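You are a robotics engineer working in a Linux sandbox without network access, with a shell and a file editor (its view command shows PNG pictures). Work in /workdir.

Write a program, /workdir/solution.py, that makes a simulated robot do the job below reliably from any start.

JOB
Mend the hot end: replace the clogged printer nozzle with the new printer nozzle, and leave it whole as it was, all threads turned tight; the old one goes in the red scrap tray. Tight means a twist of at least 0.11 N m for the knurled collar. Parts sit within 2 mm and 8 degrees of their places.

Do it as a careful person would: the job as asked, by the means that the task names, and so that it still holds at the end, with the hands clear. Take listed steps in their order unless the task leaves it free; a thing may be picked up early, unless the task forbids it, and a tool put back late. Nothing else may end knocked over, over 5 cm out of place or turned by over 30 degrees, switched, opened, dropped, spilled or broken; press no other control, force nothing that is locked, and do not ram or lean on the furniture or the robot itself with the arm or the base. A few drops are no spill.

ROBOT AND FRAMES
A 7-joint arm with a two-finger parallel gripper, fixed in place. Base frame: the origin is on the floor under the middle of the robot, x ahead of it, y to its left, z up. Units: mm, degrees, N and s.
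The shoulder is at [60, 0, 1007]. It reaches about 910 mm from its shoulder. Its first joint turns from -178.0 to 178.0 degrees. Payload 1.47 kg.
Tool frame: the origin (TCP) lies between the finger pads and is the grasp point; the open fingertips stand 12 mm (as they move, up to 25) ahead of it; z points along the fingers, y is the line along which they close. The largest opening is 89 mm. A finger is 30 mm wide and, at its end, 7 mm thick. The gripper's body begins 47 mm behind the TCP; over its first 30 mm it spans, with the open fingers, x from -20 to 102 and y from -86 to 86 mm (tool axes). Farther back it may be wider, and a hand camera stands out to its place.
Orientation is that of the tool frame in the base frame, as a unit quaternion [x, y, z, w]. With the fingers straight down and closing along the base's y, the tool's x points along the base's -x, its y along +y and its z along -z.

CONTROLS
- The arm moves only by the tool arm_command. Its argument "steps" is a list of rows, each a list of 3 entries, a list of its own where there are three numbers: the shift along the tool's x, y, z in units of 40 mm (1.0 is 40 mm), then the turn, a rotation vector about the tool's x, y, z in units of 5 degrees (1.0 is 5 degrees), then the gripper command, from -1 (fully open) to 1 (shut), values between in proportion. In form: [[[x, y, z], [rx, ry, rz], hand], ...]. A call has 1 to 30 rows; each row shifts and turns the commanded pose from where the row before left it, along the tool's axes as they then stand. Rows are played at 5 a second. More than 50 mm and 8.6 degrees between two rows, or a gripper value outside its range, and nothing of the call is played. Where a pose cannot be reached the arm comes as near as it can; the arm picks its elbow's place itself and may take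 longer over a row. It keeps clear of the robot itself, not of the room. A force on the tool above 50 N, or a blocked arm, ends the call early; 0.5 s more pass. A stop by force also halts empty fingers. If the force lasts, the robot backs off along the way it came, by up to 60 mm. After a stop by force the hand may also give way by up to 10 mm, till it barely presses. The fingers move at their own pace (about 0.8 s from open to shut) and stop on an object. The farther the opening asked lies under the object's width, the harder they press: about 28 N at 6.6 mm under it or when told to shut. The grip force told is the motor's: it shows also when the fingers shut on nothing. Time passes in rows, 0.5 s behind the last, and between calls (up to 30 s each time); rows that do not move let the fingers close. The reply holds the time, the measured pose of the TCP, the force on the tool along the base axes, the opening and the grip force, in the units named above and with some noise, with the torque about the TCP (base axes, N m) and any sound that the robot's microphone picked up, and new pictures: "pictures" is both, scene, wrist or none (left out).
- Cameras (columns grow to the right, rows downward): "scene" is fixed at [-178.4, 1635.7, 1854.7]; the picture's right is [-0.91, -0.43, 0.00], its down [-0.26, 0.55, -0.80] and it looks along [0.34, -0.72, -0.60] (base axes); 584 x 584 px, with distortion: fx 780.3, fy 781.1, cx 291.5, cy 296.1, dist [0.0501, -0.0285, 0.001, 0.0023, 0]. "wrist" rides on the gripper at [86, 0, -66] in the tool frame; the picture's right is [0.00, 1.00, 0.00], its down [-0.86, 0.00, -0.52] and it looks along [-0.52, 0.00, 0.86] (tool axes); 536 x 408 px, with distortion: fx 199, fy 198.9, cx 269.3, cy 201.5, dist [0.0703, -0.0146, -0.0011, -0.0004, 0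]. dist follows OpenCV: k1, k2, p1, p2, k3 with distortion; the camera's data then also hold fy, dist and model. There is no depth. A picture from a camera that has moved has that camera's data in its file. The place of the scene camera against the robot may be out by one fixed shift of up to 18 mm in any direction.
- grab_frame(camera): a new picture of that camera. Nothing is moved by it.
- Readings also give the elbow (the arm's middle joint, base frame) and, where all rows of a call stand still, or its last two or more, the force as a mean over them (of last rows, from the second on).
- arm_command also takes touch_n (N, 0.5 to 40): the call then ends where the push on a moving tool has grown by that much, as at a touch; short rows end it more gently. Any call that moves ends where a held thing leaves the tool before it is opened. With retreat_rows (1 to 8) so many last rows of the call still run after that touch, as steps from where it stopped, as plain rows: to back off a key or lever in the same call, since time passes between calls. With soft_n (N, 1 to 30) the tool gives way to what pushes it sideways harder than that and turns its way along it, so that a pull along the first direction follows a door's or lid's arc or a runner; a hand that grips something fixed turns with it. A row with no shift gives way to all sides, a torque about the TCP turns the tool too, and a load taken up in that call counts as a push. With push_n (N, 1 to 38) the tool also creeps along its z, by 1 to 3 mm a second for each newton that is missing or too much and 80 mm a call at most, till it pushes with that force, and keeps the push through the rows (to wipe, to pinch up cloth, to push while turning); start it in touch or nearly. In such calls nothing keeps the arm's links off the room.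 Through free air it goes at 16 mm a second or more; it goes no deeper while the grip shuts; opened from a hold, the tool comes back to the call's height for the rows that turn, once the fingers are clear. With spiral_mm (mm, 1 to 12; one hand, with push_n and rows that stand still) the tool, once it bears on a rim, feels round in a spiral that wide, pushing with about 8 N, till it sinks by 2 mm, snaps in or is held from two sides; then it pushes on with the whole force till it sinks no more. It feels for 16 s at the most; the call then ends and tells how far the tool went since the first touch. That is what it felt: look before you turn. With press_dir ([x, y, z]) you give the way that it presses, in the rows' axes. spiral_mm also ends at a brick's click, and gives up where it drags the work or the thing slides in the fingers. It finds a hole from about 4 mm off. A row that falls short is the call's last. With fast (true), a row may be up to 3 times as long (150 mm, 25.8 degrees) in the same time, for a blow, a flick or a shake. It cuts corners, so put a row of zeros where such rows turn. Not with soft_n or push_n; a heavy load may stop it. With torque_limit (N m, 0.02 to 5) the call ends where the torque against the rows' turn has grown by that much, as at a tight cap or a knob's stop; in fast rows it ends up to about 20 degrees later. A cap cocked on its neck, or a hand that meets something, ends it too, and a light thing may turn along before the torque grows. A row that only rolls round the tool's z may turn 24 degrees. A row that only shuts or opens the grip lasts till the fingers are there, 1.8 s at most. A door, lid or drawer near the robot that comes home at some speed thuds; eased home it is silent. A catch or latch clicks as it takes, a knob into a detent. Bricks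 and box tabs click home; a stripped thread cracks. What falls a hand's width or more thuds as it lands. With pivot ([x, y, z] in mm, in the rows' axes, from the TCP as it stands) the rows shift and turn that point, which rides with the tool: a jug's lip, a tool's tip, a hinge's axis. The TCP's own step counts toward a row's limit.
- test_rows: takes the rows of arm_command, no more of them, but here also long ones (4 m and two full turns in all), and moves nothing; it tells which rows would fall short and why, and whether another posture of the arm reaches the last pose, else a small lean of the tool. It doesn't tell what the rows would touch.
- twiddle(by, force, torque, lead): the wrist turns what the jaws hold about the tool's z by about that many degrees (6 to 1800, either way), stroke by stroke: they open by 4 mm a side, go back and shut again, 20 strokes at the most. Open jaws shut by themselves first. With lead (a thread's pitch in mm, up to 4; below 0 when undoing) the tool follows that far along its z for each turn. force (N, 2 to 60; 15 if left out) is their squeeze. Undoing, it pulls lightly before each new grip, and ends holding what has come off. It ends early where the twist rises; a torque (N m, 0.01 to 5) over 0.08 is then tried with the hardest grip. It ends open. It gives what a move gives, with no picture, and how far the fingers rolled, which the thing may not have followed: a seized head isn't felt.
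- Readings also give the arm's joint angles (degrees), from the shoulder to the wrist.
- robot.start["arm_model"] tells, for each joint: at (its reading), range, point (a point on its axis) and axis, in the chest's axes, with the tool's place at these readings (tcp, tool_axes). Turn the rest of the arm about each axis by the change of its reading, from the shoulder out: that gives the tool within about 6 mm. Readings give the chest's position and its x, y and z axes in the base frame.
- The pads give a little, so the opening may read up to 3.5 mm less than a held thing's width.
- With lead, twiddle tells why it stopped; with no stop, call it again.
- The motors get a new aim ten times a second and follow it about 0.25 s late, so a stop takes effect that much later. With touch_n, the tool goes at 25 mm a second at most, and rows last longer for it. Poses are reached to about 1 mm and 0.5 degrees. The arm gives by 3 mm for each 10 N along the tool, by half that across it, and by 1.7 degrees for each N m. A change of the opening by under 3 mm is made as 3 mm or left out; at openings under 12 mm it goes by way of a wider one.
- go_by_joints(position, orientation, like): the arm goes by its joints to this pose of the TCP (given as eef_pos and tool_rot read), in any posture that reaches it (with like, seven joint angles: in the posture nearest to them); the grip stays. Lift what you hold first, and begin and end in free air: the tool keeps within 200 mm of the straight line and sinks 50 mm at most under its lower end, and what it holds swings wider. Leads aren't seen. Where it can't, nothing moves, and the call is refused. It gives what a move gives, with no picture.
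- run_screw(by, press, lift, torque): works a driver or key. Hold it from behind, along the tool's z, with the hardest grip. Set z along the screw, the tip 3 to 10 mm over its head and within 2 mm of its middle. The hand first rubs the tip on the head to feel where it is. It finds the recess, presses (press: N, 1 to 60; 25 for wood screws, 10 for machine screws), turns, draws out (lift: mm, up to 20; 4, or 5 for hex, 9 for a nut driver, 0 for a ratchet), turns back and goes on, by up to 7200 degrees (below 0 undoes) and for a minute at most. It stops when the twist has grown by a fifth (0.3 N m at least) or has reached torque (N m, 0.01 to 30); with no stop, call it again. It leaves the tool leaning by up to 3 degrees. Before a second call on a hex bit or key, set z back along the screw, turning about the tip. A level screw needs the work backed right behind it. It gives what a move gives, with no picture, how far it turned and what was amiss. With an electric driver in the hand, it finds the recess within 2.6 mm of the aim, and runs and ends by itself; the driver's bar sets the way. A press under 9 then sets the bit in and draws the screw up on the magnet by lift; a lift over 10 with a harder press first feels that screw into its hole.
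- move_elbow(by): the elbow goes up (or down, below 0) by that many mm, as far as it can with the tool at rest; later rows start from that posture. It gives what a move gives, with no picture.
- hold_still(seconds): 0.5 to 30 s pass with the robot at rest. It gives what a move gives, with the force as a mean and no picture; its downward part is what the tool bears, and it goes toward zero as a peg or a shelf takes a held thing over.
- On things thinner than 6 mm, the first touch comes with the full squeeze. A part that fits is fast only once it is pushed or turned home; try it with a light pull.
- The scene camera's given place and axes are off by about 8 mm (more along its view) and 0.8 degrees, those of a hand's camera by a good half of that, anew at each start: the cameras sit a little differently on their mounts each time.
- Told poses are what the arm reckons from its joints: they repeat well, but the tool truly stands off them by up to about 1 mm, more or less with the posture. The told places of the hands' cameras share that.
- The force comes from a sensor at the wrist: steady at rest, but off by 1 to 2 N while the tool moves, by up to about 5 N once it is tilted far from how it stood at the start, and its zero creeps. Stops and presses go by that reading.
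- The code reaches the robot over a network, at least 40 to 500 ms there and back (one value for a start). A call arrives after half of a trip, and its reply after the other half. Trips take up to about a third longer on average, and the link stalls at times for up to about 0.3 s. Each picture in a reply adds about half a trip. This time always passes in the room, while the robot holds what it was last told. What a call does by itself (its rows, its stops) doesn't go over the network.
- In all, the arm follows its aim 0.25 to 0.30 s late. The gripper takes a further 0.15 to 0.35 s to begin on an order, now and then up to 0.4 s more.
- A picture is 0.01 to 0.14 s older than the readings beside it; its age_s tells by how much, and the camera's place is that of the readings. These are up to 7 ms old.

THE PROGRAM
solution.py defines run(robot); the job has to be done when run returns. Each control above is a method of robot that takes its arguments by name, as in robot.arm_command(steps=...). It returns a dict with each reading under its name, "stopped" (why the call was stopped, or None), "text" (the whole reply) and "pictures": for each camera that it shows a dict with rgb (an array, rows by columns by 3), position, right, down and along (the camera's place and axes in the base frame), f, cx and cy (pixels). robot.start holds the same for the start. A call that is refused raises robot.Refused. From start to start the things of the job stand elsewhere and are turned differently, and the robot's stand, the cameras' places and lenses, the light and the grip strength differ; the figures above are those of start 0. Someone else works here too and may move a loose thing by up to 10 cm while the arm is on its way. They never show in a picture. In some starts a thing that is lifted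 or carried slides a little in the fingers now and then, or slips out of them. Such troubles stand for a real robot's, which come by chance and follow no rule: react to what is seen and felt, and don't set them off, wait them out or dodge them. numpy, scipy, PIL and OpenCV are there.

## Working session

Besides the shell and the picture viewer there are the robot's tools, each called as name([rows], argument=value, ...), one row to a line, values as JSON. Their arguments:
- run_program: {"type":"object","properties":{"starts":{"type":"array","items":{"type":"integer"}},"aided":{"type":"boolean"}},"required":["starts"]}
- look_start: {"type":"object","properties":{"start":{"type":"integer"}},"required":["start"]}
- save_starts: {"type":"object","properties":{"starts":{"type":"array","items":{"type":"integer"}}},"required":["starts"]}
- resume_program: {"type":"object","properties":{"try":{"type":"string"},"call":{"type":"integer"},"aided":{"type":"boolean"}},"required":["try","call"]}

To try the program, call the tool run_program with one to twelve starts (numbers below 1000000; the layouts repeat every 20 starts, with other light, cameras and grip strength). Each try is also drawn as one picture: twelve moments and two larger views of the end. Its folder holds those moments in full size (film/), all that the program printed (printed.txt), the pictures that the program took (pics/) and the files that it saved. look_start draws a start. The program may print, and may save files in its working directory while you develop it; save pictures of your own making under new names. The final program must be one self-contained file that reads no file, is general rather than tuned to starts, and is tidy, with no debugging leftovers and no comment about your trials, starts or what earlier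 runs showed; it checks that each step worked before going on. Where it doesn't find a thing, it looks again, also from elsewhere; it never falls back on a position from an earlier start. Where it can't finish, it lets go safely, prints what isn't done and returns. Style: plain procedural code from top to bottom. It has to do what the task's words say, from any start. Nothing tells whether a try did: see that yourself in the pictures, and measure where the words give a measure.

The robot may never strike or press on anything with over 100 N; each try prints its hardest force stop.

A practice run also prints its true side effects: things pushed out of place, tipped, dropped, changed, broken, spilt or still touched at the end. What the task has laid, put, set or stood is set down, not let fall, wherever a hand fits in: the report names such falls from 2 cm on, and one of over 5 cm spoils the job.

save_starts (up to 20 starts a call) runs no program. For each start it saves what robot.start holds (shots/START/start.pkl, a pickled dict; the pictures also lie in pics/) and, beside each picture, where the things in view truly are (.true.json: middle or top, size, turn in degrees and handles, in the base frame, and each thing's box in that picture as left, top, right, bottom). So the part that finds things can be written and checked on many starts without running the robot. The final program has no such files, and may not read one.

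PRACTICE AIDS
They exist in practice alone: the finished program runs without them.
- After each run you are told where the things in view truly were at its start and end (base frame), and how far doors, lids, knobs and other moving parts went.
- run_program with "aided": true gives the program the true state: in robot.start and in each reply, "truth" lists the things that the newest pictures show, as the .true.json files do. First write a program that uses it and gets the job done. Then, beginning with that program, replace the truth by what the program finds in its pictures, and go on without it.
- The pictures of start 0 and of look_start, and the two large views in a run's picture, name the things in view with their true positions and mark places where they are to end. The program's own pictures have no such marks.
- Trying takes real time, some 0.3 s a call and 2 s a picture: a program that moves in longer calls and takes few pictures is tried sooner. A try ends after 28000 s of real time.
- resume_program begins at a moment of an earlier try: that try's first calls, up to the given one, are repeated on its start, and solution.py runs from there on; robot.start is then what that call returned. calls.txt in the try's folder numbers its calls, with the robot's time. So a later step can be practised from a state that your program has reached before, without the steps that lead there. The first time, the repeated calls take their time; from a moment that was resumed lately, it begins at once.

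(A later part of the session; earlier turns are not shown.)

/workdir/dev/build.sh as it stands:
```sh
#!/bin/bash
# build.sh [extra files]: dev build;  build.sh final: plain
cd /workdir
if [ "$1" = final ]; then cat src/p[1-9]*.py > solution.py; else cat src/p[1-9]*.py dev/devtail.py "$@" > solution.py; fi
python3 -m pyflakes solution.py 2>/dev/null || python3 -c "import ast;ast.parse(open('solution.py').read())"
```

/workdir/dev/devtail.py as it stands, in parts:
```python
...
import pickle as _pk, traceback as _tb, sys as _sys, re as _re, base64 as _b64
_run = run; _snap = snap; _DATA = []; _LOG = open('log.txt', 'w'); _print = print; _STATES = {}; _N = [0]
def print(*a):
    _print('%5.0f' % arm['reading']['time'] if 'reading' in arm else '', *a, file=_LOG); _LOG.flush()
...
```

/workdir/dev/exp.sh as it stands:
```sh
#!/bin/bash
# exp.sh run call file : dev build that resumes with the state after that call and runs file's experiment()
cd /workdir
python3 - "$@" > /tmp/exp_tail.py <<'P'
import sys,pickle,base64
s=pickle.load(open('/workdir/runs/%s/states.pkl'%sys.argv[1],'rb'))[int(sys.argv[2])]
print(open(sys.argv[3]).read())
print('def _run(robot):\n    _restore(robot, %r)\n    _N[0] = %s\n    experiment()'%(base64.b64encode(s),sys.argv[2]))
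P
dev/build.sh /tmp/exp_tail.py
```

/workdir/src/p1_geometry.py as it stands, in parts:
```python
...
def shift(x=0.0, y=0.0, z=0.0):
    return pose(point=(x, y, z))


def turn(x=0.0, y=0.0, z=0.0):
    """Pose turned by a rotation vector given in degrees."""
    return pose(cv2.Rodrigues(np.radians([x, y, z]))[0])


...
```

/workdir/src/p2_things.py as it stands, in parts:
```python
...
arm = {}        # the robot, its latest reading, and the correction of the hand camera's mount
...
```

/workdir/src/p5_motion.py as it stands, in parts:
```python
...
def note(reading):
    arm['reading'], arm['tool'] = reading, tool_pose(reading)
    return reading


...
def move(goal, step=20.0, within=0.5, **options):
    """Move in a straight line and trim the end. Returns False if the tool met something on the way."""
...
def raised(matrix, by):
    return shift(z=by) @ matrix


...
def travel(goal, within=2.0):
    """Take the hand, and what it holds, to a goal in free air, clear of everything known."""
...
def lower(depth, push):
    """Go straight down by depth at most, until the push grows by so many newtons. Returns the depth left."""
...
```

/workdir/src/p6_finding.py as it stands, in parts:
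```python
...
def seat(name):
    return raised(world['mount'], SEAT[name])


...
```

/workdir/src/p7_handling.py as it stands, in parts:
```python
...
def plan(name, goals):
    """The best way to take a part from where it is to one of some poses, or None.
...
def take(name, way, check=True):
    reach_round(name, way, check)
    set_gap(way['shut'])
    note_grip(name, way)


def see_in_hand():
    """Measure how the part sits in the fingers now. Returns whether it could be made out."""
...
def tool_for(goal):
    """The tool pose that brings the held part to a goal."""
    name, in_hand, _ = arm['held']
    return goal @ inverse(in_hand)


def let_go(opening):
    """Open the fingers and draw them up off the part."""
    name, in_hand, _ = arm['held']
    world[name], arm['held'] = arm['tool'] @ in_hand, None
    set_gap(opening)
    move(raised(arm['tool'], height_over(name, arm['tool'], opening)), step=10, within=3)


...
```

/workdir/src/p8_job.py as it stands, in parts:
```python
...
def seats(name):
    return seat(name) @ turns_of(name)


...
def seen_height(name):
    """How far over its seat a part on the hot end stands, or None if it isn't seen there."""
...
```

```bash
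cd /workdir; sed -i 's/^_run = run; _snap/np.set_printoptions(suppress=True, linewidth=200)\n_run = run; _snap/' dev/devtail.py
cat > dev/calls.sh <<'E'
#!/bin/bash
# calls.sh run from to
grep -v '  pic ' /workdir/runs/$1/log.txt | sed 's/joints allow a turn[^]]*\]//; s/<run//; s/the force on the tool changed by as much as was asked.*/TOUCH/; s/np.float64//g' | awk -v a=${2:-0} -v b=${3:-99999} '$1>=a && $1<=b' | cut -c1-${4:-230}
E
chmod +x dev/calls.sh; dev/calls.sh 013_start8 530 560; grep -m1 'call 196' runs/013_start8/log.txt
cat > /tmp/e.py <<'E'
def experiment():
    name='sock'
    for k in range(4):
        left = lower(arm['tool'][2,3]-tool_for(seat(name))[2,3]+3, 6)-3
        print('left',left, arm['reading']['text'].split('stopped')[-1])
        if left<1.5: break
    let_go(58); seen_height('sock')
    name='duct'
    way = plan(name, seats(name)); take(name, way)
    travel(raised(tool_for(way['goal']), 45)); see_in_hand()
    move(shift(1.5,1.0,0)@raised(tool_for(way['goal']), 12), within=1)
    r=note(arm['robot'].arm_command(steps=[[[0,0,0],[0,0,0],arm['grip']]]*5, push_n=6, spiral_mm=4))
    print(r['text'].split('joints allow')[-1], (arm['tool']-tool_for(way['goal']))[:3,3])
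    see_in_hand()
    r=note(arm['robot'].arm_command(steps=[[[0,0,0],[0,0,0],arm['grip']]]*15, push_n=36))
    print(r['text'].split('joints allow')[-1], (arm['tool']-tool_for(way['goal']))[:3,3])
    see_in_hand()
    let_go(70); seen_height('duct')
E
dev/exp.sh 013_start8 195 /tmp/e.py
```

```text
  530 refit duct 0.97 [ 0.1 -0.  -0.1]
  530   call 208 drive<move<reach_round<take 3 {'touch_n': 6} [128.9   0.2  42.9] F [0.33, 0.12, 0.0] gap 69.5 0.2 
  531   call 209 drive<move<reach_round<take 3 {'touch_n': 6} [129.4   1.1  42.9] F [0.37, 0.02, 0.03] gap 69.5 0.0 
  532   call 210 drive<move<reach_round<take 3 {'touch_n': 6} [129.    0.3  42. ] F [0.11, -0.11, -0.08] gap 69.5 0.0 
  534   call 211 drive<move<reach_round<take 3 {'touch_n': 6} [129.3  -0.2  43.2] F [0.3, 0.02, -0.2] gap 69.5 0.2 
  535   call 212 drive<move<reach_round<take 3 {'touch_n': 6} [128.8   0.2  42.3] F [0.25, 0.12, 0.06] gap 69.5 0.0 
  536   call 213 set_gap<take<put_on 1  [129.3   0.9  42.4] F [0.17, 0.06, 0.13] gap 47.7 27.5 
  538   call 215 drive<travel<insert<put_on 19  [  0.8   0.2 137.8] F [0.4, 0.04, -0.25] gap 47.7 27.3 
  543   call 216 snap<snap<see_in_hand<insert 1  [  0.8   0.2 137.9] F [0.38, 0.05, -0.18] gap 47.7 28.0 
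  544 in hand duct 0.89 [-0.8  0.   0.6] [-0.1 -0.1 -0.2]
  544   call 217 drive<move<insert<put_on 3  [-5.000e-01 -1.000e-01  1.379e+02] F [0.21, 0.08, -0.08] gap 47.7 27.9 
  545   call 218 drive<move<insert<put_on 3  [-7.000e-01 -1.000e-01  1.388e+02] F [0.09, 0.14, -0.17] gap 47.7 27.9 
  546   call 219 drive<move<insert<put_on 3  [ -0.7  -0.2 138.9] F [0.24, 0.13, -0.29] gap 47.7 27.9 
  548   call 220 drive<move<insert<put_on 3  [  0.3   0.9 137.7] F [0.37, 0.13, -0.12] gap 47.7 27.9 
  549   call 221 drive<lower<insert<put_on 27 {'touch_n': 4} [ -0.3  -0.2 100.8] F [0.1, -0.6, 0.2] gap 47.7 28.3 stopped in row 22: TOUCH
  554 insert duct 8.1 [-0.3 -0.7  0.3] [-0.2 -0.2  7.5]
  554   call 222 set_gap<let_go<insert<put_on 1  [ -0.3  -0.2 100.8] F [0.22, -0.16, 0.05] gap 69.5 0.1 
  555   call 223 drive<move<let_go<insert 5  [ -0.3  -0.3 126.1] F [0.34, 0.06, -0.1] gap 69.5 0.1 
  557   call 224 snap<snap<seen_height<put_on 1  [ -0.2  -0.3 125.9] F [0.4, 0.15, -0.2] gap 69.5 0.1 
  558 seen duct 0.99 [-0.1 -0.3  0.9]
  558   call 225 set_gap<press_duct<put_on 1  [ -0.2  -0.3 125.9] F [0.42, 0.15, -0.2] gap 21.7 0.1 
  560   call 226 drive<move<press_duct<put_on 3  [1.000e-01 1.100e+00 1.204e+02] F [0.24, 0.15, 0.16] gap 21.7 0.0 
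  509   call 196 drive<lower<insert<put_on 29 {'touch_n': 8} [ -1.6  -1.3 107.4] F [0.0, -0.1, -0.2] gap 35.5 24.7 stopped in row 16: the force on the tool changed by as much as was asked; the commanded pose now lies on the row's line, as far along as the tool got
```

resume_program(try="013_start8", call=195, aided=true)

```text
start 8: the program ran to its end; ended at 561 s after 29 calls; force stops 0; side effects: none; picture: runs/014_start8/film.png
truly, at the start (base frame, mm): new printer nozzle middle [530.0, 652.0, 756.0], turned 96.0 degrees; blue silicone sock middle [460.0, 400.0, 791.0], turned -90.0 degrees; orange cooling duct middle [460.0, 400.0, 798.0], turned -90.0 degrees; clogged printer nozzle middle [460.0, 400.0, 793.0], turned -90.0 degrees; red scrap tray top [502.0, 152.0, 734.0], turned -70.0 degrees; red scrap tray middle [502.0, 152.0, 741.0], turned -70.0 degrees; skate bearing middle [470.0, -152.0, 750.0], turned -146.0 degrees; yellow axle pin middle [361.0, -174.0, 745.0], turned -90.0 degrees
truly, at the end (base frame, mm): new printer nozzle middle [460.0, 400.0, 793.0], turned 158.0 degrees; blue silicone sock middle [460.0, 400.0, 791.0], turned -91.0 degrees; orange cooling duct middle [460.0, 400.0, 799.0], turned -90.0 degrees; clogged printer nozzle middle [502.0, 152.0, 760.0], turned -69.0 degrees; red scrap tray top [502.0, 152.0, 734.0], turned -70.0 degrees; red scrap tray middle [502.0, 152.0, 741.0], turned -70.0 degrees; nozzle stand middle [470.0, 660.0, 748.0], turned -90.0 degrees; hot end leaflet middle [646.0, 629.0, 850.0], turned -90.0 degrees; control unit leaflet middle [681.0, 215.0, 863.0], turned 90.0 degrees; power supply middle [890.0, 400.0, 758.0], turned 90.0 degrees; stepper driver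 middle [859.0, 216.0, 749.0], turned 90.0 degrees
```

```bash
cd /workdir; dev/calls.sh 014_start8 0 9999 330
```

```text
  509   call 196 drive<lower<experiment<_run 28 {'touch_n': 6} [ -0.7  -1.1 107.5] F [0.2, 0.0, -0.3] gap 35.5 22.5 stopped in row 16: TOUCH
  513 left 23.919650595842313  in row 16: TOUCH
  513   call 197 drive<lower<experiment<_run 16 {'touch_n': 6} [-0.7 -0.7 82.5] F [-0.17, -0.6, 1.43] gap 35.9 23.6 
  517 left -1.0803494041576869 time: 517.0
  517   call 198 set_gap<let_go<experiment<_run 1  [-0.4 -0.6 81.7] F [0.14, -0.33, 0.67] gap 58.0 0.0 
  518   call 199 drive<move<let_go<experiment 5  [ -1.   -1.4 109.7] F [0.27, -0.18, -0.06] gap 58.0 0.0 
  520   call 200 snap<snap<seen_height<experiment 1  [ -0.9  -1.4 109.6] F [0.39, -0.06, -0.13] gap 58.0 0.0 
  521 seen sock 0.88 [-0.6  0.1 -0.4]
  521 plan duct 0.8 180.0 180.0 [-0.   0.  42.9] 70
  521   call 202 drive<travel<reach_round<take 15  [130.4  -0.2  68.4] F [0.3, 0.05, -0.2] gap 58.0 0.0 
  525   call 203 set_gap<reach_round<take<experiment 1  [130.4  -0.3  68.4] F [0.19, 0.06, -0.01] gap 69.9 0.1 
  526   call 204 snap<snap<reach_round<take 1  [130.4  -0.3  68.4] F [0.21, 0.05, -0.04] gap 69.9 0.1 
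  527 refit duct 0.98 [ 0.2  0.9 -0.1]
  527   call 205 drive<move<reach_round<take 3 {'touch_n': 6} [128.7   0.7  68.3] F [0.2, -0.03, -0.15] gap 69.9 0.1 
  529   call 206 drive<move<reach_round<take 3 {'touch_n': 6} [129.7   0.3  68.4] F [0.47, -0.09, -0.03] gap 69.9 0.1 
  530   call 207 drive<move<reach_round<take 3 {'touch_n': 6} [129.4   0.4  68.5] F [0.32, -0.02, -0.15] gap 69.9 0.0 
  531   call 208 drive<move<reach_round<take 8 {'touch_n': 6} [129.2   0.1  43.1] F [0.2, 0.06, -0.08] gap 69.9 0.1 
  534   call 209 snap<snap<reach_round<take 1  [129.2   0.2  43.2] F [0.17, 0.07, -0.03] gap 69.9 0.1 
  534 refit duct 0.94 [ 0.2 -0.2 -0.2]
  534   call 210 drive<move<reach_round<take 3 {'touch_n': 6} [129.    0.1  43.2] F [0.4, 0.15, -0.1] gap 69.9 0.0 
  536   call 211 drive<move<reach_round<take 3 {'touch_n': 6} [129.5   1.2  42.2] F [0.44, 0.06, -0.03] gap 69.9 0.1 
  537   call 212 drive<move<reach_round<take 3 {'touch_n': 6} [129.7   0.   42.9] F [0.32, 0.09, -0.07] gap 69.9 0.0 
  538   call 213 set_gap<take<experiment<_run 1  [129.7  -0.1  43. ] F [0.3, 0.06, -0.02] gap 47.7 27.8 
  540   call 215 drive<travel<experiment<_run 19  [  0.3   0.3 137.4] F [0.11, 0.04, -0.24] gap 47.7 27.7 
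  545   call 216 snap<snap<see_in_hand<experiment 1  [  0.2   0.4 137.5] F [0.06, -0.05, -0.14] gap 47.7 27.4 
  546 in hand duct 0.89 [-0.6 -0.   0.7] [-0.2 -0.2  0. ]
  546   call 217 drive<move<experiment<_run 4  [ -0.8   1.7 105.8] F [0.34, 0.17, -0.35] gap 47.7 27.6 
  548   call 218 experiment<_run<<module> 5 {'push_n': 6, 'spiral_mm': 4} [ 0.1 -0.1 94.5] F [0.16, -0.87, 4.13] gap 47.7 27.0 the tool went since the first touch: [-2.3, -1.9, -8.8] stopped in row 5: it sank and bears again, or is held from two sides; the commanded pose is now the measured one
  552  a turn about the tool's z of: [250.0, -160.0]
  552   call 219 snap<snap<see_in_hand<experiment 1  [ 0.1  0.1 94.5] F [0.07, -0.04, 0.58] gap 47.7 27.6 
  553 in hand duct 0.96 [ 0.1  0.  -0.5] [ 0.2 -0.3 -0.1]
  553   call 220 experiment<_run<<module> 15 {'push_n': 36} [-1.2  0.  49.7] F [-4.66, -3.35, 16.3] gap 42.4 25.4 stopped in row 12: the held thing left the tool; the commanded pose is now the measured one
  556  a turn about the tool's z of: [250.0, -160.0]
  556   call 221 snap<snap<see_in_hand<experiment 1  [-1.2  0.  49.7] F [-0.2, -0.38, -0.15] gap 42.4 25.3 
  557 in hand duct 0.11 [-1.7  0.1 -0.9] [ 0.1 -0.4 -0.6]
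  557   call 222 set_gap<let_go<experiment<_run 1  [-1.3  0.  49.8] F [0.09, -0.16, -0.12] gap 70.5 0.0 
  558   call 223 drive<move<let_go<experiment 5  [-1.  -0.2 75.3] F [0.27, 0.02, -0.02] gap 70.5 0.0 
  560   call 224 snap<snap<seen_height<experiment 1  [-1.  -0.2 75.2] F [0.27, 0.13, -0.11] gap 70.5 0.1 
  561 seen duct 0.95 [ 0.2 -0.1  1.2]
```

```bash
cd /workdir; dev/calls.sh 013_start8 64 130 200 | grep -v 'reach_round' | head -40; sed -n 1,200p dev/aided.py | grep -n -i -A12 'def .*duct\|pop' | head -60
```

```text
   65   call 32 snap<snap<look_at<inspect 1  [-231.2   -7.8   89.6] F [0.18, -0.1, 0.07] gap 88.7 0.1 
   66 inspect new nozzle [0.89 0.89 0.88 0.   0.   0.   0.33] [2, 2, 2, 101, 80, 99, 78]
   66 plan duct 0.8 180.0 180.0 [-0.   0.  42.9] 70
   82   call 41 set_gap<take<take_off 1  [-0.  -0.1 92.7] F [-0.33, -0.08, 0.31] gap 47.7 27.5 
   84   call 42 drive<lift_off<take_off 3  [-0.  -0.1 92.7] F [1.21, 1.21, -4.17] gap 47.7 27.4 
   85   call 43 drive<lift_off<take_off 3  [-0.  -0.2 92.7] F [3.49, 3.39, -12.12] gap 47.7 27.5 
   86   call 44 drive<lift_off<take_off 3  [-1.000e-01  3.000e-01  1.056e+02] F [0.03, 0.04, 0.15] gap 47.7 27.1 heard: pop
   88   call 45 drive<move<lift_off<take_off 8  [1.000e-01 2.000e-01 1.398e+02] F [-0.05, -0.02, -0.22] gap 47.7 28.1 
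   90   call 47 drive<travel<set_down<take_off 19  [129.8  -0.9  57.5] F [0.21, 0.06, -0.11] gap 47.7 27.5 
   95   call 48 snap<snap<see_in_hand<set_down 1  [129.8  -0.8  57.7] F [0.07, 0.02, 0.07] gap 47.7 27.9 
   96 in hand duct 0.91 [-0.6  0.   0.5] [ 0.  -0.4 -0.1]
   96   call 49 drive<move<set_down<take_off 3 {'touch_n': 6} [ 1.298e+02 -1.000e-01  5.090e+01] F [0.23, 0.0, -0.05] gap 47.7 27.6 
   97   call 50 drive<lower<set_down<take_off 11 {'touch_n': 2.5} [129.3   0.2  42.6] F [-0.1, -0.2, 0.6] gap 47.7 28.3 stopped in row 7: TOUCH
   99 set down duct -0.3
   99   call 51 set_gap<let_go<set_down<take_off 1  [129.3   0.2  42.6] F [0.03, -0.1, 0.22] gap 69.5 0.0 
  101   call 52 drive<move<let_go<set_down 5  [129.3   0.4  67.9] F [0.14, 0.02, -0.01] gap 69.5 0.0 
  102 plan sock 0.0 180.0 180.0 [-0.  -0.  36.3] 58
  116   call 62 set_gap<take<take_off 1  [-0.  -0.2 82.8] F [0.31, -0.19, 0.25] gap 35.9 27.5 
  118   call 63 drive<move<lift_off<take_off 11  [  0.2   0.  135.4] F [0.18, -0.06, 0.07] gap 35.9 27.5 
  121   call 65 drive<travel<set_down<take_off 18  [  -0.2 -120.6   50.8] F [0.25, 0.21, -0.22] gap 35.9 27.0 
  126   call 66 snap<snap<see_in_hand<set_down 1  [  -0.3 -120.6   51.1] F [0.24, 0.08, 0.0] gap 35.9 27.6 
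  126 in hand sock 0.97 [-0.3 -0.1  0.2] [ 0.1 -0.6 -0.3]
  126   call 67 drive<move<set_down<take_off 3 {'touch_n': 6} [   0.2 -119.5   45.8] F [0.05, -0.06, -0.02] gap 35.9 27.6 
  128   call 68 drive<lower<set_down<take_off 11 {'touch_n': 2.5} [-1.000e-01 -1.197e+02  3.680e+01] F [0.2, 0.3, 0.1] gap 35.9 27.5 stopped in row 7: TOUCH
  130 set down sock -1.0
  130   call 69 set_gap<let_go<set_down<take_off 1  [-1.000e-01 -1.197e+02  3.680e+01] F [0.11, 0.14, 0.12] gap 58.0 0.0 
109:        if 'pop' in r['text']: break
110-    move(robot,L(0,0,135),step=6)
111-    lay('duct',spots[0],43,70)
112-    move(robot,L(0,0,150)); grip(robot,55); look(robot,'sock seated',L(0,0,115)); look(robot,'sock seated',L(0,0,82),step=10); grip(robot,30); look(robot,'sock gripped')
113-    move(robot,L(0,0,135),step=6)
114-    lay('sock',spots[1],36,60)
115-    move(robot,L(0,0,150)); grip(robot,42); look(robot,'collar seated',L(0,0,115)); look(robot,'collar seated',L(0,0,87.5),step=8)
116-    for i in range(3):
117-        r=log('tw',note(robot.twiddle(by=-1440,force=30,torque=0.5,lead=-1.0),True))
118-        if r['stopped']: break
119-    S['g']=hand(20); look(robot,'collar gripped'); move(robot,up(S['p'],135),step=6); move(robot,L(0,0,135),R)
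120-    lay('collar',spots[2],28,50)
121-    move(robot,L(0,0,150)); grip(robot,30); look(robot,'clogged seated',L(0,0,120)); look(robot,'clogged seated',L(0,0,96),step=8); grip(robot,0); look(robot,'clogged gripped')
```

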